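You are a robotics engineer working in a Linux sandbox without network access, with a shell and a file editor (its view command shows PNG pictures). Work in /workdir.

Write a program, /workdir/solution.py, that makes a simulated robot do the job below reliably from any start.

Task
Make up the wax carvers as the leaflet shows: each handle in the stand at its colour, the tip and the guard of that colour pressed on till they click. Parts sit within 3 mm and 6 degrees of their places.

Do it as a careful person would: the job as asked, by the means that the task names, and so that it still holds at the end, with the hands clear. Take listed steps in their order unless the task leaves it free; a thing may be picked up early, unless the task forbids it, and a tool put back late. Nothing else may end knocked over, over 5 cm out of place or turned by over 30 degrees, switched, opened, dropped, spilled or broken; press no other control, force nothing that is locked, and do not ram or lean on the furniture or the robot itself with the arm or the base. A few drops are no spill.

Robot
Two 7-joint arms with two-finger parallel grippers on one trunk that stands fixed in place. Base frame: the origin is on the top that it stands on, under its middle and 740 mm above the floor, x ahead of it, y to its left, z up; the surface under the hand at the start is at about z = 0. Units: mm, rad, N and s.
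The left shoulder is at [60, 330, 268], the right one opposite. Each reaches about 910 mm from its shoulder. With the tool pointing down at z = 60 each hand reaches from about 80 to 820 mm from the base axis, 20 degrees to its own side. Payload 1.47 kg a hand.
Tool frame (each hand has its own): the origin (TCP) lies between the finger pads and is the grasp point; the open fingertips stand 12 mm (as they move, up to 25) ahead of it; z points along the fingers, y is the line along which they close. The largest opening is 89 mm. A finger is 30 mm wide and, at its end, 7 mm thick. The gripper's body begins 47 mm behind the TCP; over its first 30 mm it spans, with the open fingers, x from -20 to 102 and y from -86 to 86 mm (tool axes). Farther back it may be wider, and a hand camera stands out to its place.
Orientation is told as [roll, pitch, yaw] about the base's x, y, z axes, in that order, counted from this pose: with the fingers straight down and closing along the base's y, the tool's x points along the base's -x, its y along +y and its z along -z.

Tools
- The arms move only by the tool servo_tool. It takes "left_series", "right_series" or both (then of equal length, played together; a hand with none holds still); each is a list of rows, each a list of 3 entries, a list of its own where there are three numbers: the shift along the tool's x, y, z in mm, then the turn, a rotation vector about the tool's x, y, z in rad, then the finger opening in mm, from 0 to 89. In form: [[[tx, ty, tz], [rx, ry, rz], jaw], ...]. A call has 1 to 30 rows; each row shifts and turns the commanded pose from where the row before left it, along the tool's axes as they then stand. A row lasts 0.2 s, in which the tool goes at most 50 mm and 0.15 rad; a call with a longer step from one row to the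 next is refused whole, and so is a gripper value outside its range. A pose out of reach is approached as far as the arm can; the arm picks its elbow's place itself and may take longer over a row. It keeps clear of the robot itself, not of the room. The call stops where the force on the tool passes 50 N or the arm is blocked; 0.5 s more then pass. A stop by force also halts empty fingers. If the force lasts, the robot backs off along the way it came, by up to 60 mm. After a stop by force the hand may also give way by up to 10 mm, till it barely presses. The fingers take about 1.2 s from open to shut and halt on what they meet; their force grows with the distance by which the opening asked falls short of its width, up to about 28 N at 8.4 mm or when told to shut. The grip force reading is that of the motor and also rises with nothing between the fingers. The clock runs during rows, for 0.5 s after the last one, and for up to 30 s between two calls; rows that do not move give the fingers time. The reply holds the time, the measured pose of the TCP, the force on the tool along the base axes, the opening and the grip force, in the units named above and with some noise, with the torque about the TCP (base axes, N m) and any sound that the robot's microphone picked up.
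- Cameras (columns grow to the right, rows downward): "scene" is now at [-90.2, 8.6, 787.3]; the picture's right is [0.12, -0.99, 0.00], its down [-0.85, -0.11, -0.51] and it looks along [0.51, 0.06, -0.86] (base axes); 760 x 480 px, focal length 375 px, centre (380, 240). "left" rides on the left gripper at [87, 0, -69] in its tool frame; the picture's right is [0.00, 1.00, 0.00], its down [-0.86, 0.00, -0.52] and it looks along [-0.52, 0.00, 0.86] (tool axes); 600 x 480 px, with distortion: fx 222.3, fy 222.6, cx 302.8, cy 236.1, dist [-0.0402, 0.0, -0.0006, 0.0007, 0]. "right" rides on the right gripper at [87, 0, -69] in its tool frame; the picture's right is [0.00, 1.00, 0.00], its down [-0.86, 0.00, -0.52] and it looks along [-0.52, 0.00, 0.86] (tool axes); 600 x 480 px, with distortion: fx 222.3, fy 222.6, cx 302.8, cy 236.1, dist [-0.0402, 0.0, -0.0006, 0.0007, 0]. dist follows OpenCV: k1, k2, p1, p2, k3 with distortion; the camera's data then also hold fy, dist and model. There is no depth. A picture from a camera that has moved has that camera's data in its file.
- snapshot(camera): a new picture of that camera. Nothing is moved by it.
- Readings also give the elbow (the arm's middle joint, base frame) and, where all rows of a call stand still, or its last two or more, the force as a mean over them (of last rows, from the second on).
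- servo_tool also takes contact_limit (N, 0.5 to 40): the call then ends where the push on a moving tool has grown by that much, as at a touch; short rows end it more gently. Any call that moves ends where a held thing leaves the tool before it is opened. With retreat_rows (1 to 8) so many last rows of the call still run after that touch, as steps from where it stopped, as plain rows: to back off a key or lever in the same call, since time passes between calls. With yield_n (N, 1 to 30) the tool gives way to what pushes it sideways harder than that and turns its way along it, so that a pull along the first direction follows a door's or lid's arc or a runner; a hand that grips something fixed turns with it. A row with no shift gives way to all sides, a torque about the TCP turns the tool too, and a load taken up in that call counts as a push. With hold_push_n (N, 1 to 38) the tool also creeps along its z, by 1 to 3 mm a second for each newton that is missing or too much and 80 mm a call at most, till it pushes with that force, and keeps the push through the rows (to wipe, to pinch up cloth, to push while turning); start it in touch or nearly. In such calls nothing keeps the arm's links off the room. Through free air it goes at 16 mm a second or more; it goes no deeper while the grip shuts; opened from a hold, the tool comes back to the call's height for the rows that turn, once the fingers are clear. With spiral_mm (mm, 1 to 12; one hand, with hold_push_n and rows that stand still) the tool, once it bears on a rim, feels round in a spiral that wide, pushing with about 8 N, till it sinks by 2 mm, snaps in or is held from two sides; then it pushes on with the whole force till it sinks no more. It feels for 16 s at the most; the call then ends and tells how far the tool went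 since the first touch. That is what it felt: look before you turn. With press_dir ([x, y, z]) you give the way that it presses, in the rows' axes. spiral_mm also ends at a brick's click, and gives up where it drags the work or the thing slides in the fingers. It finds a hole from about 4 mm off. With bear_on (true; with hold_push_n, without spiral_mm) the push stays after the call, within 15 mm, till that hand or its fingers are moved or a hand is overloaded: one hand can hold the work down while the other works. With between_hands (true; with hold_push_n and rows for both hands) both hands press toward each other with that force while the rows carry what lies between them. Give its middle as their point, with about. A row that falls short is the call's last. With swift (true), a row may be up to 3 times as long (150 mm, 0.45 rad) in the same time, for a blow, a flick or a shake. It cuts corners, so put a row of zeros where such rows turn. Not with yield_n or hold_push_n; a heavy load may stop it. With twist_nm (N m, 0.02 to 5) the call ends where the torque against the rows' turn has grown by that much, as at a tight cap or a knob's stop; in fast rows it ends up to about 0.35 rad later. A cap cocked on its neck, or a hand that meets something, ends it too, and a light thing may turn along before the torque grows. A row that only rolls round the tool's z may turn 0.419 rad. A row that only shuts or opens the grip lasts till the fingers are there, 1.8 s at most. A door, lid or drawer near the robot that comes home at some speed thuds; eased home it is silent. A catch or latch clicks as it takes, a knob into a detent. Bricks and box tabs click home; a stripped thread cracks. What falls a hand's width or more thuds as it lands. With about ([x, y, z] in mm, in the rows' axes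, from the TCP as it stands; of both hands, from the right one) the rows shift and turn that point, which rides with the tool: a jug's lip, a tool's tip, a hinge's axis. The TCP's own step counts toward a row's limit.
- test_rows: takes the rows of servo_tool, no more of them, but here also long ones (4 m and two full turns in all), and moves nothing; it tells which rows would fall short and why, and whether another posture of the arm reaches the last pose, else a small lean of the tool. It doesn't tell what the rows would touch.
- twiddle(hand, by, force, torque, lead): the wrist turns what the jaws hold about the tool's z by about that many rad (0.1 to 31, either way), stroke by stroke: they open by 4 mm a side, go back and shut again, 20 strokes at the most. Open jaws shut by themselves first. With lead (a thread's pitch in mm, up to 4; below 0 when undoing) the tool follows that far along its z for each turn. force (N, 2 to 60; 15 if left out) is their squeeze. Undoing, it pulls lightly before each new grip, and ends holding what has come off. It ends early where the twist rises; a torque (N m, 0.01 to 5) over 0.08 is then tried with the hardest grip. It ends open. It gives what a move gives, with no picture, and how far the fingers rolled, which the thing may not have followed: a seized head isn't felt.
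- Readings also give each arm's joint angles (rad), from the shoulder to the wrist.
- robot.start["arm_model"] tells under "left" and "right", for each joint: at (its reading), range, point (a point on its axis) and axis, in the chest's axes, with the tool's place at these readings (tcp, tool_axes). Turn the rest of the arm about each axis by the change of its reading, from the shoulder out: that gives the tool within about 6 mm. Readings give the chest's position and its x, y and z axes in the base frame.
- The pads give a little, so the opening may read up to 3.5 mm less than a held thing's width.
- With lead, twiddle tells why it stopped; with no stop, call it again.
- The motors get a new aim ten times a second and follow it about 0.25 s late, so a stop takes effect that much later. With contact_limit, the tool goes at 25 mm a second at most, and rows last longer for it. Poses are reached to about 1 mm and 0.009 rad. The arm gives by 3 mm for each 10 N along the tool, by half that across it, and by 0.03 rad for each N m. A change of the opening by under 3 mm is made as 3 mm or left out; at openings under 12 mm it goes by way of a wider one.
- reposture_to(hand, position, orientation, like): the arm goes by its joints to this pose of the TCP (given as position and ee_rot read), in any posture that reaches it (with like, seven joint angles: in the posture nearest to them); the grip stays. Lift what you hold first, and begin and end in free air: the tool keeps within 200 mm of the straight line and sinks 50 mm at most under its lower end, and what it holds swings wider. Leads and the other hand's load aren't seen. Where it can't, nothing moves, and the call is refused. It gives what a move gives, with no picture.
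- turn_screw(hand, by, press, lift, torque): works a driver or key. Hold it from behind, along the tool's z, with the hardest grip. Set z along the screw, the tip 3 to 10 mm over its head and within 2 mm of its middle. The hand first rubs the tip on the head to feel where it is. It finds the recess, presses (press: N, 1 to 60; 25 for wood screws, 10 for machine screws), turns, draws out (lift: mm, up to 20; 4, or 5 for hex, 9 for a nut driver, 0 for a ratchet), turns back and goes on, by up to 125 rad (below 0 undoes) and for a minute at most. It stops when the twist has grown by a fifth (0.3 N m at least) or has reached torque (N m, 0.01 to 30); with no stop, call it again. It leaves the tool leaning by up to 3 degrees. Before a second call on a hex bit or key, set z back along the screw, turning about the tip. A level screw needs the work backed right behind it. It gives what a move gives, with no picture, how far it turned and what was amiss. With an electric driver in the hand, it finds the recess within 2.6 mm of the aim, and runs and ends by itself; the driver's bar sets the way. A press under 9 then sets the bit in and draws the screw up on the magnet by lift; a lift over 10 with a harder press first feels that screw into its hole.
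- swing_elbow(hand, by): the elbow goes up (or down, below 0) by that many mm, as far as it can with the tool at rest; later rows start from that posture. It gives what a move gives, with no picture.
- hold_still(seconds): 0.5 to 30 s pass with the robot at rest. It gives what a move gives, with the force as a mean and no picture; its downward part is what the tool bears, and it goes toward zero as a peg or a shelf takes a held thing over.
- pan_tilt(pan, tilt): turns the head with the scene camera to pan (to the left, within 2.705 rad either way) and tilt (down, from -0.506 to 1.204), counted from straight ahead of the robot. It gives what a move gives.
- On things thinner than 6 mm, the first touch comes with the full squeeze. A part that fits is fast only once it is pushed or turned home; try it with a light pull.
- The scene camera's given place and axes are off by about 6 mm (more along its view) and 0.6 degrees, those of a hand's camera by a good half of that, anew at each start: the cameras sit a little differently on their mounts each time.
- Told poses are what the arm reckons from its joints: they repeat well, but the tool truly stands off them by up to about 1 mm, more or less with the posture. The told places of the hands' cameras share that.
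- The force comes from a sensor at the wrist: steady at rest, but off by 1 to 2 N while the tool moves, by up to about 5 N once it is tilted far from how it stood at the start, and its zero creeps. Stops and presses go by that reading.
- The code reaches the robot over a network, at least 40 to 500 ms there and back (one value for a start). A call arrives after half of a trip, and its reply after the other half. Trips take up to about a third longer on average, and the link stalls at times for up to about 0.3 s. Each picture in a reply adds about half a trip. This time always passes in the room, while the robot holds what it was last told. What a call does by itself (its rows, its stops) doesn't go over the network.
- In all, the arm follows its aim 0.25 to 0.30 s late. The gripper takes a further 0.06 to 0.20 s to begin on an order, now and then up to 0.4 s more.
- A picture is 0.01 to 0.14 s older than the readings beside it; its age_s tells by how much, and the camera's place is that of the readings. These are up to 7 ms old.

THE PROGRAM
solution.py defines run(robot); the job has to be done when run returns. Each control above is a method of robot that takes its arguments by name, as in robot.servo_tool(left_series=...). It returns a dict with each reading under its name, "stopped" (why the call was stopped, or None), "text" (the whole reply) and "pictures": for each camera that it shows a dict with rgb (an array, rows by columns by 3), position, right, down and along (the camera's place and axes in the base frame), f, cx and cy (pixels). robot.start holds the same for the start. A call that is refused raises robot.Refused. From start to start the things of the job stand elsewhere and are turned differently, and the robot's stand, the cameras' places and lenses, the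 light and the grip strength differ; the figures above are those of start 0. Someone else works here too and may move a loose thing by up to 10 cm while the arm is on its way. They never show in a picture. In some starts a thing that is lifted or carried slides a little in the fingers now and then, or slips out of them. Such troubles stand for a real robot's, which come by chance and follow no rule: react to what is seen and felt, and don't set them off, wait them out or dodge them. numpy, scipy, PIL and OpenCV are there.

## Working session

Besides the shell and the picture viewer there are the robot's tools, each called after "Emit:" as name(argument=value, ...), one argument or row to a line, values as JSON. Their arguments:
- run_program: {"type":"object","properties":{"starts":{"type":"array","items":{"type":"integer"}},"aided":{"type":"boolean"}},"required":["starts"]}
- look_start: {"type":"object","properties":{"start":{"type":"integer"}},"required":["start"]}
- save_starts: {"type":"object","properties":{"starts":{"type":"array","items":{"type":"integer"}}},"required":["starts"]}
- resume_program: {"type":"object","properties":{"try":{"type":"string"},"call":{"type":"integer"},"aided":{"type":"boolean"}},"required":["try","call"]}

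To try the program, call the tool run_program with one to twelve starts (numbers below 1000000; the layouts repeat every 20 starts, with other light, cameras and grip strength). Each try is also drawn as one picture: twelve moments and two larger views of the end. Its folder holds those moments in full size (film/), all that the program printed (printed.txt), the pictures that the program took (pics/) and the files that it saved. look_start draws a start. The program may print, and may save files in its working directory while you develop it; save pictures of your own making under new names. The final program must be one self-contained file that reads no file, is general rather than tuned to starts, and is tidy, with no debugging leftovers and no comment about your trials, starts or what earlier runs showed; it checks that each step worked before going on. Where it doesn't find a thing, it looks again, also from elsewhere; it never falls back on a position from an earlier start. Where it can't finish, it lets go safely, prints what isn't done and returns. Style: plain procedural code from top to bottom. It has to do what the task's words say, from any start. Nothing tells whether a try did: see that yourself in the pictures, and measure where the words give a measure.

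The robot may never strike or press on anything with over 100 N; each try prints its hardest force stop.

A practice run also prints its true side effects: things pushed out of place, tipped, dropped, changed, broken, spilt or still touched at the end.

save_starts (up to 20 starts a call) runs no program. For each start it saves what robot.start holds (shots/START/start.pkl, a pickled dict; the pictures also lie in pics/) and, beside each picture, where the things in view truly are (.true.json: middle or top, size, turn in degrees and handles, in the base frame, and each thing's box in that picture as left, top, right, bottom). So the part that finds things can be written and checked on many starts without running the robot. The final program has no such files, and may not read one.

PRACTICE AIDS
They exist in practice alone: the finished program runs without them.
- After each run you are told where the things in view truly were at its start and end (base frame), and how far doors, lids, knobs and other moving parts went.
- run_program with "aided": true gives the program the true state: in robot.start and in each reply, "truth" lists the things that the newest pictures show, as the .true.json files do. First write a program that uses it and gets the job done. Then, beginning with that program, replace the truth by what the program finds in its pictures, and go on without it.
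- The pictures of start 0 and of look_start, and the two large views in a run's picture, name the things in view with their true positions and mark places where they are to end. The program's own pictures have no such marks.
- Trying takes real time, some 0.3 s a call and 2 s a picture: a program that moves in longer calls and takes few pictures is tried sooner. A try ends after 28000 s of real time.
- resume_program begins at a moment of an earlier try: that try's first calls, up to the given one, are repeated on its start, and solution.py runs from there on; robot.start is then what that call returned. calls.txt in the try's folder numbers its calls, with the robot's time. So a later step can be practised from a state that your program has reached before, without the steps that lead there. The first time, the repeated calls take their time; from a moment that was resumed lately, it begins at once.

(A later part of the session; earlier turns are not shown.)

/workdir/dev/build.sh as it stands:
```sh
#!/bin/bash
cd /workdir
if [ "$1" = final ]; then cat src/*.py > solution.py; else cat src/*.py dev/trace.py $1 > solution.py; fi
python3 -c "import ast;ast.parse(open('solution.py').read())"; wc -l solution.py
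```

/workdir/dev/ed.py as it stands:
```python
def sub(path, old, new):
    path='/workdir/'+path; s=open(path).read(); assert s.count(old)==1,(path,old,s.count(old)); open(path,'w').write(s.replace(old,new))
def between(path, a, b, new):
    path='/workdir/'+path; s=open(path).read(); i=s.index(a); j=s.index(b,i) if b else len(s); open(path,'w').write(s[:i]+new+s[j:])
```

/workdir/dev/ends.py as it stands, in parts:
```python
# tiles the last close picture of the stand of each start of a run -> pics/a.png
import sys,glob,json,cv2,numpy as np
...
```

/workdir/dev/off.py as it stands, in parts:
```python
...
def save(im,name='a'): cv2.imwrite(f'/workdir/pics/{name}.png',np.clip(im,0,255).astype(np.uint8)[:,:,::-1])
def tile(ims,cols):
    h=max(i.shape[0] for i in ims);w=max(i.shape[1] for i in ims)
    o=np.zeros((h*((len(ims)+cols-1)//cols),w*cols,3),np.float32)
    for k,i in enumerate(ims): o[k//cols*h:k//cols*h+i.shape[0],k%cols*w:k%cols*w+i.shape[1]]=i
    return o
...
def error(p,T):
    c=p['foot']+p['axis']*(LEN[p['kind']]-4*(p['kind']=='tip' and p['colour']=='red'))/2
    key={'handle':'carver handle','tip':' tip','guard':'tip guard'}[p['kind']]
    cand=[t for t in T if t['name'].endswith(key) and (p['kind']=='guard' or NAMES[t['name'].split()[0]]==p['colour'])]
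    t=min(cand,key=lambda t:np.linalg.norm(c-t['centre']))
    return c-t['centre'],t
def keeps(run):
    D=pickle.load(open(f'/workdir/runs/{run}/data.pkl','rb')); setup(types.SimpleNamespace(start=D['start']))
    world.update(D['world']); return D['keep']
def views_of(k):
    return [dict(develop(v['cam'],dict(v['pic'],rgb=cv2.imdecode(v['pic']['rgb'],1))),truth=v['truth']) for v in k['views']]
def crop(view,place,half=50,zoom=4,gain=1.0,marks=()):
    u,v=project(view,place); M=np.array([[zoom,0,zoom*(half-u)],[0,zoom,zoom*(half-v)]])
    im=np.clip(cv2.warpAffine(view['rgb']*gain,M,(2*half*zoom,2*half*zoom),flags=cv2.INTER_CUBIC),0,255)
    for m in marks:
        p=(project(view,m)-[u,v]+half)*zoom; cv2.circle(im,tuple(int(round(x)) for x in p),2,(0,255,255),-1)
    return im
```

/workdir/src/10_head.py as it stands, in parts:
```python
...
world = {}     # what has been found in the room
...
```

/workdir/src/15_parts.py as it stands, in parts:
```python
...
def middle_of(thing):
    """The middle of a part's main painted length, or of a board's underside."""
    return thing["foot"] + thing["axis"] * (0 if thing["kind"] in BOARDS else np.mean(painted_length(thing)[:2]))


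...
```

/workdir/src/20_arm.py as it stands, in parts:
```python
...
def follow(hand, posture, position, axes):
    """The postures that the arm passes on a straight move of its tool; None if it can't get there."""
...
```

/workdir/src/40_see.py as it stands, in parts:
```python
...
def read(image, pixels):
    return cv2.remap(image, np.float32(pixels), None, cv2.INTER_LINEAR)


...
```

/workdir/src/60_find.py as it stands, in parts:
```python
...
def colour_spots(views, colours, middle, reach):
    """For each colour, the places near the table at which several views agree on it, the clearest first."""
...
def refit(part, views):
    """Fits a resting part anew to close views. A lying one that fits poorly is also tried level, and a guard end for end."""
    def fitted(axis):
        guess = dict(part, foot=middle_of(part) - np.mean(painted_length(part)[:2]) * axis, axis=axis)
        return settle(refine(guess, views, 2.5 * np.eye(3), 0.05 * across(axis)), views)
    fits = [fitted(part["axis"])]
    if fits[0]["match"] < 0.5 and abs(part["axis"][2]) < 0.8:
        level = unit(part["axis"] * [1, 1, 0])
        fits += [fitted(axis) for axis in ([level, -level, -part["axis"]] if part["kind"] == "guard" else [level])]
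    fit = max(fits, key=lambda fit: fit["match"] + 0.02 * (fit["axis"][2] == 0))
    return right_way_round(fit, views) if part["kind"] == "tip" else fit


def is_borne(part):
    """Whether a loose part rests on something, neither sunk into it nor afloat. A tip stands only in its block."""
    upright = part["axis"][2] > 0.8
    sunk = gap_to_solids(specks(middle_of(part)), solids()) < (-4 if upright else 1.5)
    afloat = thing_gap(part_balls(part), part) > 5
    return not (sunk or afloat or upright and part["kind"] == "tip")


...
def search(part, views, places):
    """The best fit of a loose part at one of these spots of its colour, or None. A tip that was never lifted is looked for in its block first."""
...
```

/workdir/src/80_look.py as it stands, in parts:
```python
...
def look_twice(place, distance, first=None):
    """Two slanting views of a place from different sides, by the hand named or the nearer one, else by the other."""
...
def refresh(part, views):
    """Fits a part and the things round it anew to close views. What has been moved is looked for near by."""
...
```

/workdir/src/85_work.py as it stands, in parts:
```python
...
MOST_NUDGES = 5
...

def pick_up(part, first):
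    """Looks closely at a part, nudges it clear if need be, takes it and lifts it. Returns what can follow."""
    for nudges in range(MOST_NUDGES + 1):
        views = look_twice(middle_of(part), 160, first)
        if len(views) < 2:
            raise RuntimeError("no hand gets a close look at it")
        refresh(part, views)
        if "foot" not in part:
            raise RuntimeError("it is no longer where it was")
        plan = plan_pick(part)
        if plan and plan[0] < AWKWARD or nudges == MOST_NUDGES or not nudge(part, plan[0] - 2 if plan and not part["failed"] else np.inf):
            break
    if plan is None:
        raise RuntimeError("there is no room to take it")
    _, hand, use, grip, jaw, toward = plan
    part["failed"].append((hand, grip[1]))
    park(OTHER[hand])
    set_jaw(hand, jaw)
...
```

```bash
cd /workdir && cat > dev/x12.py <<'EOF'
exec(open('/workdir/dev/off.py').read())
ims=[]
for run,idx in (('033_start16',2),('033_start36',2),('033_start56',3)):
    K=[k for k in keeps(run) if k['tag']=='refresh']
    k=K[idx]; V=views_of(k); p=k['part']
    world['parts'][p['kind'],p['colour']].update(p); part=world['parts'][p['kind'],p['colour']]
    place=middle_of(part)
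    print(run,k['clock'],p['colour'],p['foot'],p['axis'])
    T=[t for v in V for t in v['truth']]
    f=refit(part,V); print(' refit',f['foot'],f['axis'],round(f['match'],2),error(f,T)[0],is_borne(f))
    for reach in (50,80):
        sp=colour_spots(V,[part['colour']],place,reach)[part['colour']]
        for _ in range(3):
            a=search(part,V,sp); print(' search',reach,len(sp),a and (a['foot'],a['axis'],round(a['match'],2),error(a,T)[0]))
    ims+=[crop(v,place,70,3,marks=[part['foot'],part['foot']+63*part['axis']]) for v in V]
save(tile(ims,2))
EOF
python3 dev/x12.py
```

```text
033_start16 163.2 red [255.76 -43.94   8.  ] [ 0.18 -0.98  0.  ]
 refit [256.7  -49.57   8.  ] [ 0.37 -0.93  0.  ] 0.15 [10.39  7.18  0.  ] True
 search 50 2 (array([238.74, -61.47,  17.99]), array([ 0.67, -0.72, -0.18]), np.float64(0.56), array([1.81, 1.79, 4.43]))
 search 50 2 (array([237.45, -61.94,  16.63]), array([ 0.69, -0.7 , -0.16]), np.float64(0.57), array([1.24, 1.87, 3.59]))
 search 50 2 (array([238.33, -61.69,  17.17]), array([ 0.68, -0.72, -0.18]), np.float64(0.58), array([1.62, 1.76, 3.63]))
 search 80 2 (array([234.19, -65.29,   8.  ]), array([ 0.77, -0.64,  0.  ]), np.float64(0.6), array([0.3 , 0.43, 0.  ]))
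 search 80 2 (array([233.77, -65.24,   8.  ]), array([ 0.76, -0.65,  0.  ]), np.float64(0.61), array([-0.16,  0.44,  0.  ]))
 search 80 2 (array([238.35, -61.72,  17.16]), array([ 0.67, -0.72, -0.18]), np.float64(0.58), array([1.6 , 1.69, 3.64]))
033_start36 161.5 red [255.52 -43.57   8.  ] [ 0.19 -0.98  0.  ]
 refit [253.33 -46.96   8.  ] [ 0.41 -0.91  0.  ] 0.18 [10.19  8.28  0.  ] True
 search 50 6 None
 search 50 6 None
 search 50 6 None
 search 80 6 None
 search 80 6 None
 search 80 6 None
033_start56 203.7 red [253.82 -42.92   8.  ] [ 0.2  -0.98  0.  ]
 refit [250.76 -80.33   8.  ] [-0.31  0.95  0.  ] 0.22 [-12.05  26.6    0.  ] True
 search 50 5 (array([236.4 , -49.59,  16.4 ]), array([ 0.59, -0.79, -0.16]), np.float64(0.55), array([1.85, 2.4 , 3.26]))
 search 50 5 (array([235.43, -50.  ,  14.07]), array([ 0.6 , -0.79, -0.13]), np.float64(0.59), array([1.26, 2.08, 2.01]))
 search 50 5 (array([234.98, -50.29,  13.8 ]), array([ 0.61, -0.79, -0.12]), np.float64(0.59), array([1.06, 1.95, 1.95]))
 search 80 5 (array([232.42, -52.19,   8.  ]), array([ 0.66, -0.75,  0.  ]), np.float64(0.63), array([0.25, 1.18, 0.  ]))
 search 80 5 (array([235.35, -49.65,  13.74]), array([ 0.58, -0.8 , -0.13]), np.float64(0.58), array([0.71, 2.09, 1.58]))
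 search 80 5 (array([236.48, -49.54,  16.04]), array([ 0.59, -0.79, -0.16]), np.float64(0.56), array([1.91, 2.42, 3.01]))
```

```bash
cd /workdir && python3 - <<'EOF'
exec(open('/workdir/dev/ed.py').read())
sub('src/60_find.py', '''    """Fits a resting part anew to close views. A lying one that fits poorly is also tried level, and a guard end for end."""''',
 '''    """Fits a resting part anew to close views. A lying one that slants or fits poorly is also tried level, and a guard end for end."""''')
sub('src/60_find.py', '''    if fits[0]["match"] < 0.5 and abs(part["axis"][2]) < 0.8:''', '''    if (fits[0]["match"] < 0.5 or fits[0]["axis"][2] != 0) and abs(part["axis"][2]) < 0.8:''')
sub('src/85_work.py', '''def pick_up(part, first):
    """Looks closely at a part, nudges it clear if need be, takes it and lifts it. Returns what can follow."""
    for nudges in range(MOST_NUDGES + 1):
        views = look_twice(middle_of(part), 160, first)
        if len(views) < 2:
            raise RuntimeError("no hand gets a close look at it")
        refresh(part, views)
        if "foot" not in part:
            raise RuntimeError("it is no longer where it was")
        plan''', '''def look_closely(part, first):
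    """Measures a part from near by, and once more if it turns out to be well off the place looked at."""
    for _ in range(2):
        place = middle_of(part)
        views = look_twice(place, 160, first)
        if len(views) < 2:
            raise RuntimeError("no hand gets a close look at it")
        refresh(part, views)
        if "foot" not in part:
            raise RuntimeError("it is no longer where it was")
        if np.linalg.norm(middle_of(part) - place) < 10:
            return


def pick_up(part, first):
    """Looks closely at a part, nudges it clear if need be, takes it and lifts it. Returns what can follow."""
    for nudges in range(MOST_NUDGES + 1):
        look_closely(part, first)
        plan''')
EOF
cat > dev/x13.py <<'EOF'
exec(open('/workdir/dev/off.py').read())
for run,idx in (('033_start16',2),('033_start56',3)):
    K=[k for k in keeps(run) if k['tag']=='refresh']
    k=K[idx]; V=views_of(k); p=k['part']
    world['parts'][p['kind'],p['colour']].update(p); part=world['parts'][p['kind'],p['colour']]
    place=middle_of(part)
    T=[t for v in V for t in v['truth']]
    sp=colour_spots(V,[part['colour']],place,50)[part['colour']]
    for _ in range(4):
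        a=search(part,V,sp); b=refit(a,V)
        print(run,(a['axis'],round(a['match'],2),error(a,T)[0]),'->',(b['axis'],round(b['match'],2),error(b,T)[0]))
EOF
python3 dev/x13.py; python3 dev/lint.py
```

```text
033_start16 (array([ 0.67, -0.72, -0.2 ]), np.float64(0.56), array([1.9 , 2.28, 4.4 ])) -> (array([ 0.77, -0.64,  0.  ]), np.float64(0.59), array([-0.05, -0.57,  0.  ]))
033_start16 (array([ 0.7 , -0.7 , -0.13]), np.float64(0.58), array([0.73, 0.95, 2.01])) -> (array([ 0.77, -0.64,  0.  ]), np.float64(0.59), array([-0.02, -0.56,  0.  ]))
033_start16 (array([ 0.67, -0.72, -0.18]), np.float64(0.57), array([1.63, 1.82, 3.82])) -> (array([ 0.77, -0.64,  0.  ]), np.float64(0.59), array([-0.04, -0.51,  0.  ]))
033_start16 (array([ 0.69, -0.71, -0.15]), np.float64(0.58), array([1.13, 1.38, 2.95])) -> (array([ 0.77, -0.64,  0.  ]), np.float64(0.59), array([-0.06, -0.57,  0.  ]))
033_start56 (array([ 0.57, -0.8 , -0.18]), np.float64(0.55), array([2.28, 2.87, 3.54])) -> (array([ 0.66, -0.75,  0.  ]), np.float64(0.63), array([0.23, 1.17, 0.  ]))
033_start56 (array([ 0.66, -0.75,  0.  ]), np.float64(0.63), array([0.23, 1.21, 0.  ])) -> (array([ 0.66, -0.75,  0.  ]), np.float64(0.63), array([0.22, 1.18, 0.  ]))
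033_start56 (array([ 0.61, -0.79, -0.11]), np.float64(0.6), array([1.02, 1.76, 1.62])) -> (array([ 0.66, -0.75,  0.  ]), np.float64(0.63), array([0.24, 1.18, 0.  ]))
033_start56 (array([ 0.59, -0.79, -0.14]), np.float64(0.57), array([1.72, 2.24, 2.72])) -> (array([ 0.66, -0.75,  0.  ]), np.float64(0.63), array([0.21, 1.19, 0.  ]))
unused globals ['run']
long lines []
blank runs []
```

```bash
cd /workdir && dev/build.sh final && tail -3 solution.py
```

```text
1978 solution.py
    undone = [name_of(part) for part in parts.values() if not part["home"]]
    undone += [name_of(part) + " (in place, but it gave no click)" for part in parts.values() if part["home"] and part.get("silent")]
    print("not done: " + ", ".join(undone) if undone else "all five carvers are made up")
```

Emit:
run_program(
  starts=[120,121,122,123,124,125,126,127],
)

```text
start 120: the program ran to its end; ended at 963 s after 625 calls; force stops 0; side effects: none; picture: runs/034_start120/film.png
truly, at the start (base frame, mm): needle carver handle middle [220.0, 273.0, 23.0], turned -104.0 degrees; spoon carver handle middle [245.0, 378.0, 23.0], turned -104.0 degrees; ball carver handle middle [211.0, 238.0, 23.0], turned -104.0 degrees; hook carver handle middle [237.0, 344.0, 23.0], turned -104.0 degrees; loop carver handle middle [228.0, 308.0, 23.0], turned -104.0 degrees; needle tip middle [288.0, -245.0, 36.0], turned -93.0 degrees; tip guard middle [423.0, -148.0, 8.0], turned 97.0 degrees; spoon tip middle [284.0, -325.0, 36.0], turned -93.0 degrees; tip guard middle [406.0, -303.0, 8.0], turned 120.0 degrees; ball tip middle [292.0, -165.0, 34.0], turned -93.0 degrees; tip guard middle [432.0, -267.0, 8.0], turned 91.0 degrees; hook tip middle [286.0, -285.0, 36.0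], turned -93.0 degrees; tip guard middle [454.0, -361.0, 8.0], turned -80.0 degrees; loop tip middle [290.0, -205.0, 36.0], turned -93.0 degrees; tip guard middle [396.0, -102.0, 8.0], turned -112.0 degrees; guard board middle [355.0, -270.0, 14.0], turned -90.0 degrees
truly, at the end (base frame, mm): needle carver handle middle [245.0, 97.0, 59.0], turned 11.0 degrees; spoon carver handle middle [245.0, 48.0, 59.0], turned -83.0 degrees; ball carver handle middle [245.0, 0.0, 59.0], turned 0.0 degrees; hook carver handle middle [245.0, -48.0, 59.0], turned 8.0 degrees; loop carver handle middle [245.0, -96.0, 59.0], turned 6.0 degrees; tip guard middle [245.0, 97.0, 125.0], turned -89.0 degrees; tip guard middle [244.0, 48.0, 125.0], turned -67.0 degrees; ball tip middle [245.0, 0.0, 121.0], turned -166.0 degrees; tip guard middle [245.0, 0.0, 125.0], turned -90.0 degrees; hook tip middle [245.0, -48.0, 123.0], turned -153.0 degrees; tip guard middle [245.0, -48.0, 125.0], turned -90.0 degrees; loop tip middle [245.0, -96.0, 123.0], turned -108.0 degrees; tip guard middle [245.0, -96.0, 125.0], turned 89.0 degrees
all five carvers are made up

start 121: the program ran to its end; ended at 1074 s after 622 calls; force stops 0; side effects: none; picture: runs/034_start121/film.png
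truly, at the start (base frame, mm): needle carver handle middle [376.0, 218.0, 23.0], turned -62.0 degrees; spoon carver handle middle [325.0, 313.0, 23.0], turned -62.0 degrees; ball carver handle middle [393.0, 186.0, 23.0], turned -62.0 degrees; hook carver handle middle [341.0, 282.0, 23.0], turned -62.0 degrees; loop carver handle middle [359.0, 249.0, 23.0], turned -62.0 degrees; needle tip middle [203.0, -198.0, 36.0], turned -86.0 degrees; tip guard middle [301.0, -238.0, 16.0], turned -156.0 degrees; spoon tip middle [209.0, -278.0, 36.0], turned -86.0 degrees; tip guard middle [241.0, -308.0, 8.0], turned 173.0 degrees; ball tip middle [198.0, -118.0, 34.0], turned -86.0 degrees; tip guard middle [263.0, -271.0, 8.0], turned -3.0 degrees; hook tip middle [206.0, -238.0, 36.0], turned -86.0 degrees; tip guard middle [324.0, -360.0, 8.0], turned -35.0 degrees; loop tip middle [201.0, -158.0, 36.0], turned -86.0 degrees; tip guard middle [480.0, -205.0, 8.0], turned -92.0 degrees; carver set leaflet middle [579.0, 23.0, 133.0], turned -87.0 degrees
truly, at the end (base frame, mm): needle carver handle middle [294.0, 146.0, 59.0], turned 11.0 degrees; spoon carver handle middle [295.0, 98.0, 59.0], turned 10.0 degrees; ball carver handle middle [295.0, 50.0, 59.0], turned 7.0 degrees; hook carver handle middle [295.0, 2.0, 59.0], turned 11.0 degrees; loop carver handle middle [295.0, -46.0, 59.0], turned 8.0 degrees; tip guard middle [294.0, 146.0, 125.0], turned 22.0 degrees; spoon tip middle [295.0, 98.0, 124.0], turned 12.0 degrees; tip guard middle [295.0, 98.0, 125.0], turned 68.0 degrees; ball tip middle [295.0, 50.0, 122.0], turned -174.0 degrees; tip guard middle [295.0, 50.0, 125.0], turned -71.0 degrees; hook tip middle [296.0, 2.0, 124.0], turned 8.0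 degrees; tip guard middle [295.0, 2.0, 125.0], turned -22.0 degrees; loop tip middle [295.0, -46.0, 123.0], turned -162.0 degrees; tip guard middle [295.0, -46.0, 125.0], turned -107.0 degrees
all five carvers are made up

start 122: the program ran to its end; ended at 1053 s after 614 calls; force stops 0; side effects: none; picture: runs/034_start122/film.png
truly, at the start (base frame, mm): needle carver handle middle [317.0, 328.0, 23.0], turned -89.0 degrees; spoon carver handle middle [315.0, 436.0, 23.0], turned -89.0 degrees; ball carver handle middle [318.0, 292.0, 23.0], turned -89.0 degrees; hook carver handle middle [316.0, 401.0, 23.0], turned -89.0 degrees; loop carver handle middle [316.0, 364.0, 23.0], turned -89.0 degrees; needle tip middle [231.0, -186.0, 36.0], turned -58.0 degrees; tip guard middle [442.0, -78.0, 8.0], turned 111.0 degrees; spoon tip middle [273.0, -254.0, 36.0], turned -58.0 degrees; tip guard middle [480.0, -281.0, 8.0], turned 19.0 degrees; ball tip middle [189.0, -119.0, 34.0], turned -58.0 degrees; tip guard middle [478.0, -205.0, 8.0], turned -80.0 degrees; hook tip middle [252.0, -220.0, 36.0], turned -58.0 degrees; tip guard middle [462.0, -320.0, 8.0], turned 140.0 degrees; loop tip middle [210.0, -153.0, 36.0], turned -58.0 degrees; tip guard middle [500.0, -174.0, 8.0], turned 106.0 degrees; guard board middle [405.0, -220.0, 14.0], turned -90.0 degrees
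truly, at the end (base frame, mm): needle carver handle middle [295.0, 146.0, 59.0], turned 8.0 degrees; spoon carver handle middle [295.0, 98.0, 59.0], turned 3.0 degrees; ball carver handle middle [295.0, 50.0, 59.0], turned 6.0 degrees; hook carver handle middle [295.0, 2.0, 59.0], turned 10.0 degrees; loop carver handle middle [295.0, -46.0, 59.0], turned 10.0 degrees; tip guard middle [295.0, 146.0, 125.0], turned -158.0 degrees; spoon tip middle [295.0, 98.0, 123.0], turned -74.0 degrees; tip guard middle [295.0, 98.0, 125.0], turned -90.0 degrees; ball tip middle [295.0, 50.0, 121.0], turned 3.0 degrees; tip guard middle [295.0, 50.0, 125.0], turned 68.0 degrees; hook tip middle [294.0, 2.0, 123.0], turned -28.0 degrees; tip guard middle [295.0, 2.0, 125.0], turned 90.0 degrees; loop tip middle [294.0, -46.0, 123.0], turned -148.0 degrees; tip guard middle [295.0, -46.0, 125.0], turned -89.0 degrees
all five carvers are made up

start 123: the program ran to its end; ended at 1242 s after 713 calls; force stops 0; side effects: none; picture: runs/034_start123/film.png
truly, at the start (base frame, mm): needle carver handle middle [324.0, 260.0, 23.0], turned -61.0 degrees; spoon carver handle middle [271.0, 354.0, 23.0], turned -61.0 degrees; ball carver handle middle [341.0, 229.0, 23.0], turned -61.0 degrees; hook carver handle middle [288.0, 324.0, 23.0], turned -61.0 degrees; loop carver handle middle [306.0, 292.0, 23.0], turned -61.0 degrees; needle tip middle [231.0, -350.0, 36.0], turned -116.0 degrees; tip guard middle [406.0, -167.0, 8.0], turned 42.0 degrees; spoon tip middle [195.0, -422.0, 36.0], turned -116.0 degrees; tip guard middle [411.0, -338.0, 8.0], turned 61.0 degrees; ball tip middle [267.0, -278.0, 34.0], turned -116.0 degrees; tip guard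 middle [372.0, -269.0, 20.0], turned -12.0 degrees; hook tip middle [213.0, -386.0, 36.0], turned -116.0 degrees; tip guard middle [371.0, -386.0, 8.0], turned -87.0 degrees; loop tip middle [249.0, -314.0, 36.0], turned -116.0 degrees; tip guard middle [472.0, -150.0, 8.0], turned -103.0 degrees; carver set leaflet middle [610.0, -81.0, 133.0], turned -89.0 degrees
truly, at the end (base frame, mm): needle carver handle middle [295.0, 47.0, 59.0], turned 9.0 degrees; spoon carver handle middle [295.0, -2.0, 59.0], turned 11.0 degrees; ball carver handle middle [295.0, -50.0, 59.0], turned 12.0 degrees; hook carver handle middle [295.0, -97.0, 59.0], turned 7.0 degrees; loop carver handle middle [295.0, -146.0, 59.0], turned 10.0 degrees; needle tip middle [295.0, 47.0, 123.0], turned -12.0 degrees; tip guard middle [295.0, 47.0, 125.0], turned 22.0 degrees; spoon tip middle [294.0, -2.0, 123.0], turned -85.0 degrees; tip guard middle [294.0, -2.0, 125.0], turned -83.0 degrees; ball tip middle [295.0, -49.0, 121.0], turned -162.0 degrees; tip guard middle [430.0, -390.0, 8.0], turned 81.0 degrees; hook tip middle [295.0, -97.0, 123.0], turned -162.0 degrees; tip guard middle [295.0, -97.0, 125.0], turned -108.0 degrees; loop tip middle [296.0, -146.0, 123.0], turned -43.0 degrees; tip guard middle [296.0, -146.0, 125.0], turned 90.0 degrees
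setback with the brown guard: the fingers met something on the way to it
setback with the brown guard: the right arm was stopped (right hand): the held thing left the tool; the commanded pose is now the measured one
setback with the red guard: the fingers met something on the way to it
setback with the red guard: the left hand was stopped in row 1 (left hand): the held thing left the tool; the commanded pose is now the measured one
setback with the red guard: the fingers didn't get hold of it
setback with the red guard: the fingers didn't get hold of it
not done: the red guard

start 124: the program ran to its end; ended at 999 s after 657 calls; force stops 0; side effects: none; picture: runs/034_start124/film.png
truly, at the start (base frame, mm): needle carver handle middle [301.0, 290.0, 23.0], turned -60.0 degrees; spoon carver handle middle [247.0, 383.0, 23.0], turned -60.0 degrees; ball carver handle middle [319.0, 259.0, 23.0], turned -60.0 degrees; hook carver handle middle [265.0, 353.0, 23.0], turned -60.0 degrees; loop carver handle middle [283.0, 321.0, 23.0], turned -60.0 degrees; needle tip middle [261.0, -316.0, 36.0], turned -108.0 degrees; tip guard middle [495.0, -245.0, 8.0], turned -42.0 degrees; spoon tip middle [237.0, -392.0, 36.0], turned -108.0 degrees; tip guard middle [452.0, -274.0, 8.0], turned 19.0 degrees; ball tip middle [286.0, -240.0, 34.0], turned -108.0 degrees; tip guard middle [394.0, -285.0, 44.0], turned -84.0 degrees; hook tip middle [249.0, -354.0, 36.0], turned -108.0 degrees; tip guard middle [467.0, -380.0, 8.0], turned 163.0 degrees; loop tip middle [274.0, -278.0, 36.0], turned -108.0 degrees; tip guard middle [472.0, -201.0, 8.0], turned 160.0 degrees; carver set leaflet middle [528.0, 79.0, 133.0], turned -88.0 degrees
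truly, at the end (base frame, mm): needle carver handle middle [295.0, 96.0, 59.0], turned 11.0 degrees; spoon carver handle middle [295.0, 48.0, 59.0], turned -98.0 degrees; ball carver handle middle [295.0, 0.0, 59.0], turned 5.0 degrees; hook carver handle middle [295.0, -48.0, 59.0], turned 4.0 degrees; loop carver handle middle [295.0, -96.0, 59.0], turned 11.0 degrees; tip guard middle [295.0, 96.0, 125.0], turned -110.0 degrees; spoon tip middle [295.0, 48.0, 123.0], turned -4.0 degrees; tip guard middle [295.0, 48.0, 125.0], turned 109.0 degrees; ball tip middle [295.0, 0.0, 121.0], turned -166.0 degrees; tip guard middle [295.0, 0.0, 125.0], turned -100.0 degrees; hook tip middle [295.0, -47.0, 123.0], turned 43.0 degrees; tip guard middle [295.0, -48.0, 125.0], turned 91.0 degrees; loop tip middle [295.0, -96.0, 124.0], turned -138.0 degrees; tip guard middle [295.0, -96.0, 125.0], turned 68.0 degrees
setback with the blue tip: the right arm was stopped (right hand): the held thing left the tool; the commanded pose is now the measured one
setback with the yellow guard: the fingers didn't get hold of it
all five carvers are made up

start 125: the program ran to its end; ended at 984 s after 576 calls; force stops 0; side effects: none; picture: runs/034_start125/film.png
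truly, at the start (base frame, mm): needle carver handle middle [281.0, 248.0, 23.0], turned -83.0 degrees; spoon carver handle middle [268.0, 355.0, 23.0], turned -83.0 degrees; ball carver handle middle [285.0, 212.0, 23.0], turned -83.0 degrees; hook carver handle middle [272.0, 320.0, 23.0], turned -83.0 degrees; loop carver handle middle [276.0, 284.0, 23.0], turned -83.0 degrees; needle tip middle [113.0, -157.0, 36.0], turned -67.0 degrees; tip guard middle [309.0, -90.0, 8.0], turned -65.0 degrees; spoon tip middle [145.0, -231.0, 36.0], turned -67.0 degrees; tip guard middle [401.0, -239.0, 8.0], turned 65.0 degrees; ball tip middle [81.0, -84.0, 34.0], turned -67.0 degrees; tip guard middle [204.0, -170.0, 8.0], turned 11.0 degrees; hook tip middle [129.0, -194.0, 36.0], turned -67.0 degrees; tip guard middle [390.0, -298.0, 8.0], turned 137.0 degrees; loop tip middle [97.0, -121.0, 36.0], turned -67.0 degrees; tip guard middle [254.0, -105.0, 44.0], turned -78.0 degrees; carver set leaflet middle [504.0, 115.0, 133.0], turned -89.0 degrees
truly, at the end (base frame, mm): needle carver handle middle [195.0, 146.0, 59.0], turned 12.0 degrees; spoon carver handle middle [195.0, 98.0, 59.0], turned -11.0 degrees; ball carver handle middle [195.0, 50.0, 59.0], turned 2.0 degrees; hook carver handle middle [195.0, 2.0, 59.0], turned -3.0 degrees; loop carver handle middle [195.0, -46.0, 59.0], turned -11.0 degrees; tip guard middle [195.0, 146.0, 125.0], turned 68.0 degrees; tip guard middle [195.0, 98.0, 125.0], turned -86.0 degrees; ball tip middle [195.0, 50.0, 122.0], turned -10.0 degrees; tip guard middle [195.0, 50.0, 125.0], turned -158.0 degrees; hook tip middle [195.0, 2.0, 123.0], turned 10.0 degrees; tip guard middle [195.0, 2.0, 125.0], turned 90.0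 degrees; loop tip middle [194.0, -46.0, 123.0], turned 23.0 degrees; tip guard middle [195.0, -46.0, 125.0], turned -166.0 degrees
all five carvers are made up

start 126: the program ran to its end; ended at 1224 s after 635 calls; force stops 0; side effects: none; picture: runs/034_start126/film.png
truly, at the start (base frame, mm): needle carver handle middle [205.0, 221.0, 23.0], turned -113.0 degrees; spoon carver handle middle [248.0, 320.0, 23.0], turned -113.0 degrees; ball carver handle middle [191.0, 188.0, 23.0], turned -113.0 degrees; hook carver handle middle [234.0, 288.0, 23.0], turned -113.0 degrees; loop carver handle middle [219.0, 254.0, 23.0], turned -113.0 degrees; needle tip middle [159.0, -284.0, 36.0], turned -92.0 degrees; tip guard middle [307.0, -190.0, 8.0], turned 111.0 degrees; spoon tip middle [156.0, -364.0, 36.0], turned -92.0 degrees; tip guard middle [344.0, -307.0, 8.0], turned 33.0 degrees; ball tip middle [161.0, -204.0, 34.0], turned -92.0 degrees; tip guard middle [186.0, -318.0, 8.0], turned -3.0 degrees; hook tip middle [157.0, -324.0, 36.0], turned -92.0 degrees; tip guard middle [286.0, -396.0, 8.0], turned -23.0 degrees; loop tip middle [160.0, -244.0, 36.0], turned -92.0 degrees; tip guard middle [279.0, -109.0, 8.0], turned -159.0 degrees; carver set leaflet middle [462.0, -9.0, 133.0], turned -93.0 degrees
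truly, at the end (base frame, mm): needle carver handle middle [145.0, 96.0, 59.0], turned 3.0 degrees; spoon carver handle middle [145.0, 48.0, 59.0], turned -12.0 degrees; ball carver handle middle [145.0, 0.0, 59.0], turned -172.0 degrees; hook carver handle middle [145.0, -48.0, 59.0], turned 11.0 degrees; loop carver handle middle [145.0, -96.0, 59.0], turned 11.0 degrees; tip guard middle [145.0, 96.0, 125.0], turned -90.0 degrees; spoon tip middle [145.0, 48.0, 123.0], turned -92.0 degrees; tip guard middle [145.0, 48.0, 125.0], turned -89.0 degrees; ball tip middle [146.0, 0.0, 121.0], turned -166.0 degrees; tip guard middle [145.0, 0.0, 125.0], turned -158.0 degrees; hook tip middle [144.0, -47.0, 123.0], turned -92.0 degrees; tip guard middle [144.0, -48.0, 125.0], turned 68.0 degrees; loop tip middle [146.0, -96.0, 124.0], turned -137.0 degrees; tip guard middle [145.0, -96.0, 125.0], turned -90.0 degrees
all five carvers are made up

start 127: the program ran to its end; ended at 1054 s after 634 calls; force stops 0; side effects: none; picture: runs/034_start127/film.png
truly, at the start (base frame, mm): needle carver handle middle [261.0, 346.0, 23.0], turned -65.0 degrees; spoon carver handle middle [214.0, 444.0, 23.0], turned -65.0 degrees; ball carver handle middle [276.0, 314.0, 23.0], turned -65.0 degrees; hook carver handle middle [229.0, 412.0, 23.0], turned -65.0 degrees; loop carver handle middle [245.0, 379.0, 23.0], turned -65.0 degrees; needle tip middle [246.0, -227.0, 36.0], turned -127.0 degrees; tip guard middle [466.0, -135.0, 8.0], turned -35.0 degrees; spoon tip middle [199.0, -292.0, 36.0], turned -127.0 degrees; tip guard middle [387.0, -235.0, 44.0], turned -88.0 degrees; ball tip middle [294.0, -163.0, 34.0], turned -127.0 degrees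; tip guard middle [447.0, -171.0, 8.0], turned -74.0 degrees; hook tip middle [223.0, -259.0, 36.0], turned -127.0 degrees; tip guard middle [443.0, -322.0, 8.0], turned 80.0 degrees; loop tip middle [270.0, -195.0, 36.0], turned -127.0 degrees; tip guard middle [463.0, -58.0, 8.0], turned -53.0 degrees; carver set leaflet middle [619.0, 50.0, 133.0], turned -90.0 degrees
truly, at the end (base frame, mm): needle carver handle middle [295.0, 146.0, 59.0], turned 0.0 degrees; spoon carver handle middle [295.0, 98.0, 59.0], turned -88.0 degrees; ball carver handle middle [295.0, 50.0, 59.0], turned 9.0 degrees; hook carver handle middle [295.0, 3.0, 59.0], turned -79.0 degrees; loop carver handle middle [295.0, -46.0, 59.0], turned -83.0 degrees; tip guard middle [295.0, 146.0, 125.0], turned -89.0 degrees; spoon tip middle [295.0, 98.0, 123.0], turned -20.0 degrees; tip guard middle [295.0, 98.0, 125.0], turned -107.0 degrees; ball tip middle [295.0, 50.0, 121.0], turned -170.0 degrees; tip guard middle [295.0, 50.0, 125.0], turned -107.0 degrees; hook tip middle [295.0, 2.0, 123.0], turned -133.0 degrees; tip guard middle [295.0, 2.0, 125.0], turned -90.0 degrees; loop tip middle [295.0, -46.0, 124.0], turned -156.0 degrees; tip guard middle [295.0, -46.0, 125.0], turned 68.0 degrees
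setback with the blue tip: the left arm was stopped (left hand): the held thing left the tool; the commanded pose is now the measured one
setback with the yellow guard: the right arm was stopped (right hand): the held thing left the tool; the commanded pose is now the measured one
all five carvers are made up
```

```bash
cd /workdir && ls runs/034_start123 runs/034_start123/pics | head -30; ls runs/034_start123/pics | wc -l; tail -150 runs/034_start123/calls.txt | cut -c1-160
```

```text
runs/034_start123:
calls.txt
film
film.png
pics
printed.txt
solution.py

runs/034_start123/pics:
000_left.json
000_left.png
000_right.json
000_right.png
000_scene.json
000_scene.png
006_scene.json
006_scene.png
010_left.json
010_left.png
012_left.json
012_left.png
016_left.json
016_left.png
019_left.json
019_left.png
021_left.json
021_left.png
024_left.json
024_left.png
028_right.json
284
563 974.4 s servo_tool
564 976.1 s hold_still
565 979.3 s servo_tool
566 982.7 s reposture_to
567 985.4 s reposture_to
568 987.2 s reposture_to
569 987.4 s snapshot
570 991.0 s reposture_to
571 991.3 s snapshot
572 993.4 s servo_tool
573 996.1 s reposture_to
574 996.4 s snapshot
575 997.6 s servo_tool
576 1000.3 s servo_tool
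577 1001.7 s servo_tool
578 1003.3 s servo_tool
579 1004.9 s servo_tool
580 1006.0 s servo_tool
581 1007.7 s hold_still
582 1009.1 s servo_tool
583 1012.3 s servo_tool
584 1014.9 s reposture_to
585 1016.6 s reposture_to
586 1018.5 s reposture_to
587 1018.7 s snapshot
588 1021.0 s reposture_to
589 1021.3 s snapshot
590 1025.2 s reposture_to
591 1025.5 s snapshot
592 1028.0 s reposture_to
593 1028.2 s snapshot
594 1030.3 s servo_tool
595 1031.8 s reposture_to
596 1032.0 s snapshot
597 1033.2 s servo_tool
598 1035.8 s servo_tool
599 1037.4 s servo_tool
600 1043.2 s servo_tool
601 1044.4 s servo_tool
602 1046.1 s hold_still
603 1048.1 s servo_tool
604 1051.3 s servo_tool
605 1054.4 s reposture_to
606 1056.4 s reposture_to
607 1059.1 s reposture_to
608 1059.3 s snapshot
609 1062.9 s reposture_to
610 1063.2 s snapshot
611 1065.7 s servo_tool
612 1068.7 s reposture_to
613 1069.0 s snapshot
614 1070.4 s servo_tool
615 1072.8 s servo_tool
616 1074.4 s servo_tool
617 1080.2 s servo_tool
618 1081.9 s servo_tool
619 1083.7 s hold_still
620 1086.8 s servo_tool
621 1089.7 s reposture_to
622 1092.2 s reposture_to
623 1094.5 s reposture_to
624 1094.8 s snapshot
625 1097.2 s reposture_to
626 1097.5 s snapshot
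627 1099.5 s servo_tool
628 1101.2 s reposture_to
629 1101.5 s snapshot
630 1102.7 s servo_tool
631 1105.1 s servo_tool
632 1106.7 s servo_tool
633 1108.3 s servo_tool
634 1109.9 s servo_tool
635 1111.1 s servo_tool
636 1114.2 s reposture_to
637 1117.0 s servo_tool
638 1119.6 s servo_tool
639 1120.8 s servo_tool
640 1122.2 s servo_tool
641 1124.4 s reposture_to
642 1124.7 s snapshot
643 1127.2 s reposture_to
644 1127.6 s snapshot
645 1129.8 s servo_tool
646 1131.5 s reposture_to
647 1131.7 s snapshot
648 1133.0 s servo_tool
649 1135.4 s servo_tool
650 1137.0 s servo_tool
651 1138.6 s servo_tool
652 1140.1 s servo_tool
653 1141.3 s servo_tool
654 1144.8 s reposture_to
655 1146.5 s servo_tool
656 1148.7 s reposture_to
657 1149.0 s snapshot
658 1149.4 s snapshot
659 1151.0 s servo_tool
660 1153.7 s servo_tool
661 1155.3 s servo_tool
662 1156.7 s servo_tool
663 1158.0 s servo_tool
664 1161.3 s reposture_to
665 1163.8 s reposture_to
666 1165.2 s reposture_to
667 1165.5 s snapshot
668 1166.6 s servo_tool
669 1167.8 s servo_tool
670 1170.4 s servo_tool
671 1174.6 s servo_tool
672 1175.6 s servo_tool
673 1176.5 s servo_tool
674 1177.5 s servo_tool
675 1178.5 s servo_tool
676 1179.9 s servo_tool
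677 1181.7 s servo_tool
678 1184.6 s reposture_to
679 1186.4 s reposture_to
680 1188.5 s reposture_to
681 1188.7 s snapshot
682 1191.2 s reposture_to
683 1191.5 s snapshot
684 1193.5 s servo_tool
685 1195.0 s reposture_to
686 1195.2 s snapshot
687 1196.4 s servo_tool
688 1198.9 s servo_tool
689 1200.5 s servo_tool
690 1202.1 s servo_tool
691 1203.6 s servo_tool
692 1204.8 s servo_tool
693 1208.6 s reposture_to
694 1211.1 s reposture_to
695 1214.7 s servo_tool
696 1217.2 s servo_tool
697 1218.6 s servo_tool
698 1220.1 s servo_tool
699 1222.4 s reposture_to
700 1224.4 s reposture_to
701 1226.2 s reposture_to
702 1227.4 s reposture_to
703 1227.7 s snapshot
704 1230.2 s reposture_to
705 1230.4 s snapshot
706 1233.2 s reposture_to
707 1233.4 s snapshot
708 1236.0 s reposture_to
709 1236.2 s snapshot
710 1238.4 s hold_still
711 1239.6 s servo_tool
712 1242.2 s reposture_to
```

View /workdir/runs/034_start123/film.png

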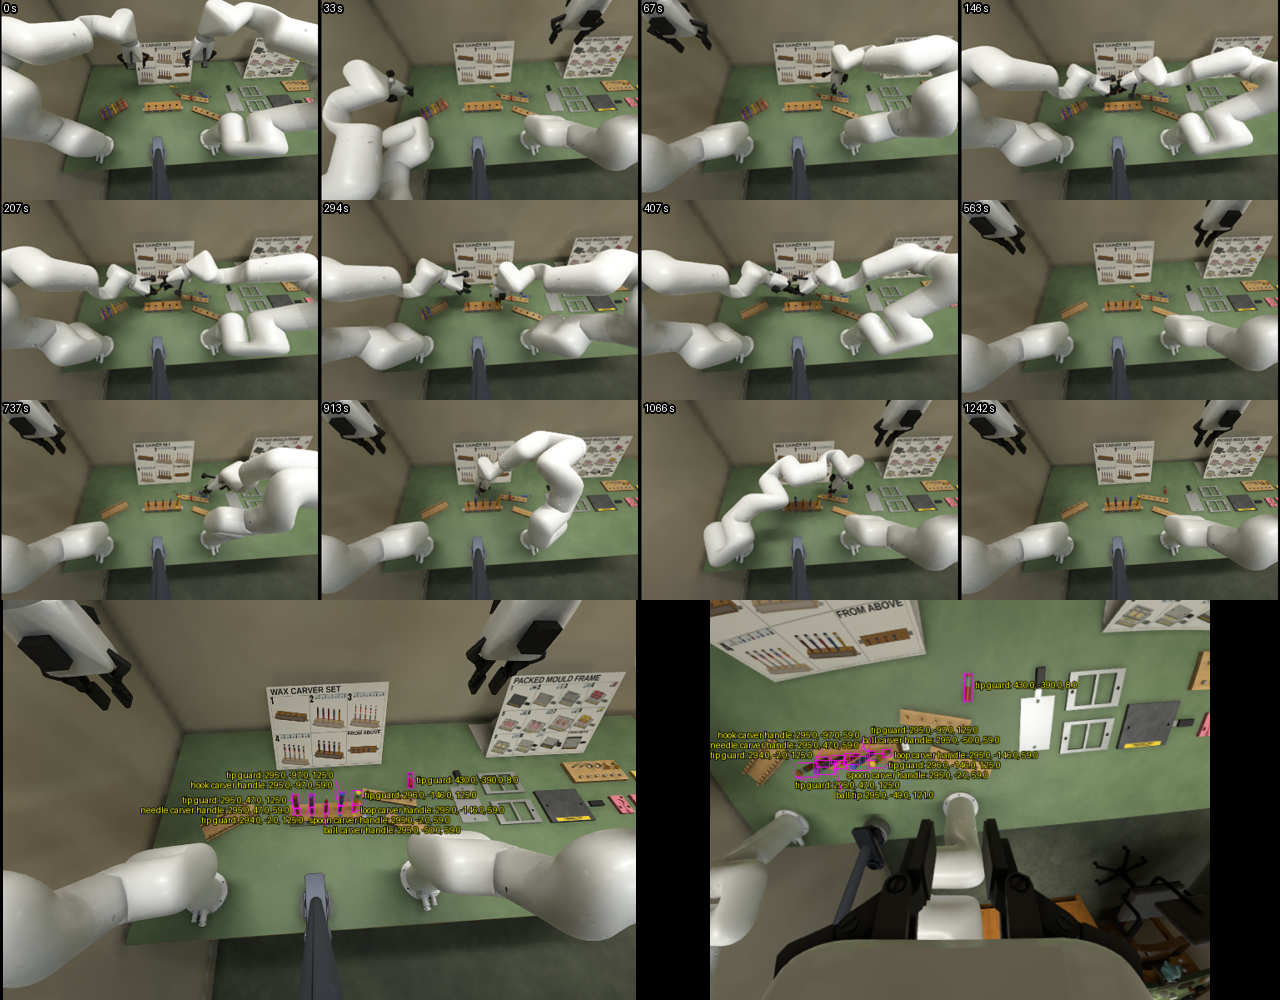

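```bash
cd /workdir && python3 - <<'EOF'
import cv2,glob,numpy as np,json
fs=sorted(glob.glob('runs/034_start123/pics/*.png'))
fs=[f for f in fs if int(f.split('/')[-1][:3])>=545]
print([f.split('/')[-1][:-4] for f in fs])
ims=[]
for f in fs:
    n=int(f.split('/')[-1][:3])
    if n>690 or 624<=n<=668: continue
    im=cv2.imread(f); im=im[90:390,130:470].copy()
    cv2.putText(im,f.split('/')[-1][:-4],(4,16),0,0.55,(0,255,255),1); ims.append(im)
c=5; r=(len(ims)+c-1)//c
o=np.zeros((r*300,c*340,3),np.uint8)
for k,i in enumerate(ims): o[k//c*300:k//c*300+300,k%c*340:k%c*340+340]=i
cv2.imwrite('pics/a.png',o); print(o.shape)
EOF
sed -n 535,566p runs/034_start123/calls.txt | tr '\n' ';'
```

```text
['561_right', '563_right', '565_right', '567_right', '571_right', '582_right', '583_left', '592_left', '605_right', '608_right', '610_right', '612_right', '615_right', '623_left', '625_left', '628_left', '642_right', '644_right', '646_right', '648_right', '651_right', '663_left', '665_left', '669_left', '680_right', '682_right', '685_right', '699_right', '701_right', '704_right', '714_right', '715_left', '724_left', '739_right', '741_right', '744_right', '761_right', '763_right', '765_right', '767_right']
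(1200, 1700, 3)
535 930.9 s servo_tool;536 932.4 s reposture_to;537 934.2 s reposture_to;538 935.8 s reposture_to;539 936.1 s snapshot;540 937.3 s servo_tool;541 938.5 s servo_tool;542 941.1 s servo_tool;543 945.3 s servo_tool;544 946.3 s servo_tool;545 947.3 s servo_tool;546 948.3 s servo_tool;547 949.6 s servo_tool;548 951.4 s servo_tool;549 954.5 s reposture_to;550 955.8 s reposture_to;551 958.3 s reposture_to;552 958.5 s snapshot;553 961.0 s reposture_to;554 961.2 s snapshot;555 964.0 s reposture_to;556 964.3 s snapshot;557 966.8 s reposture_to;558 967.1 s snapshot;559 969.1 s servo_tool;560 970.3 s reposture_to;561 970.6 s snapshot;562 971.8 s servo_tool;563 974.4 s servo_tool;564 976.1 s hold_still;565 979.3 s servo_tool;566 982.7 s reposture_to;
```

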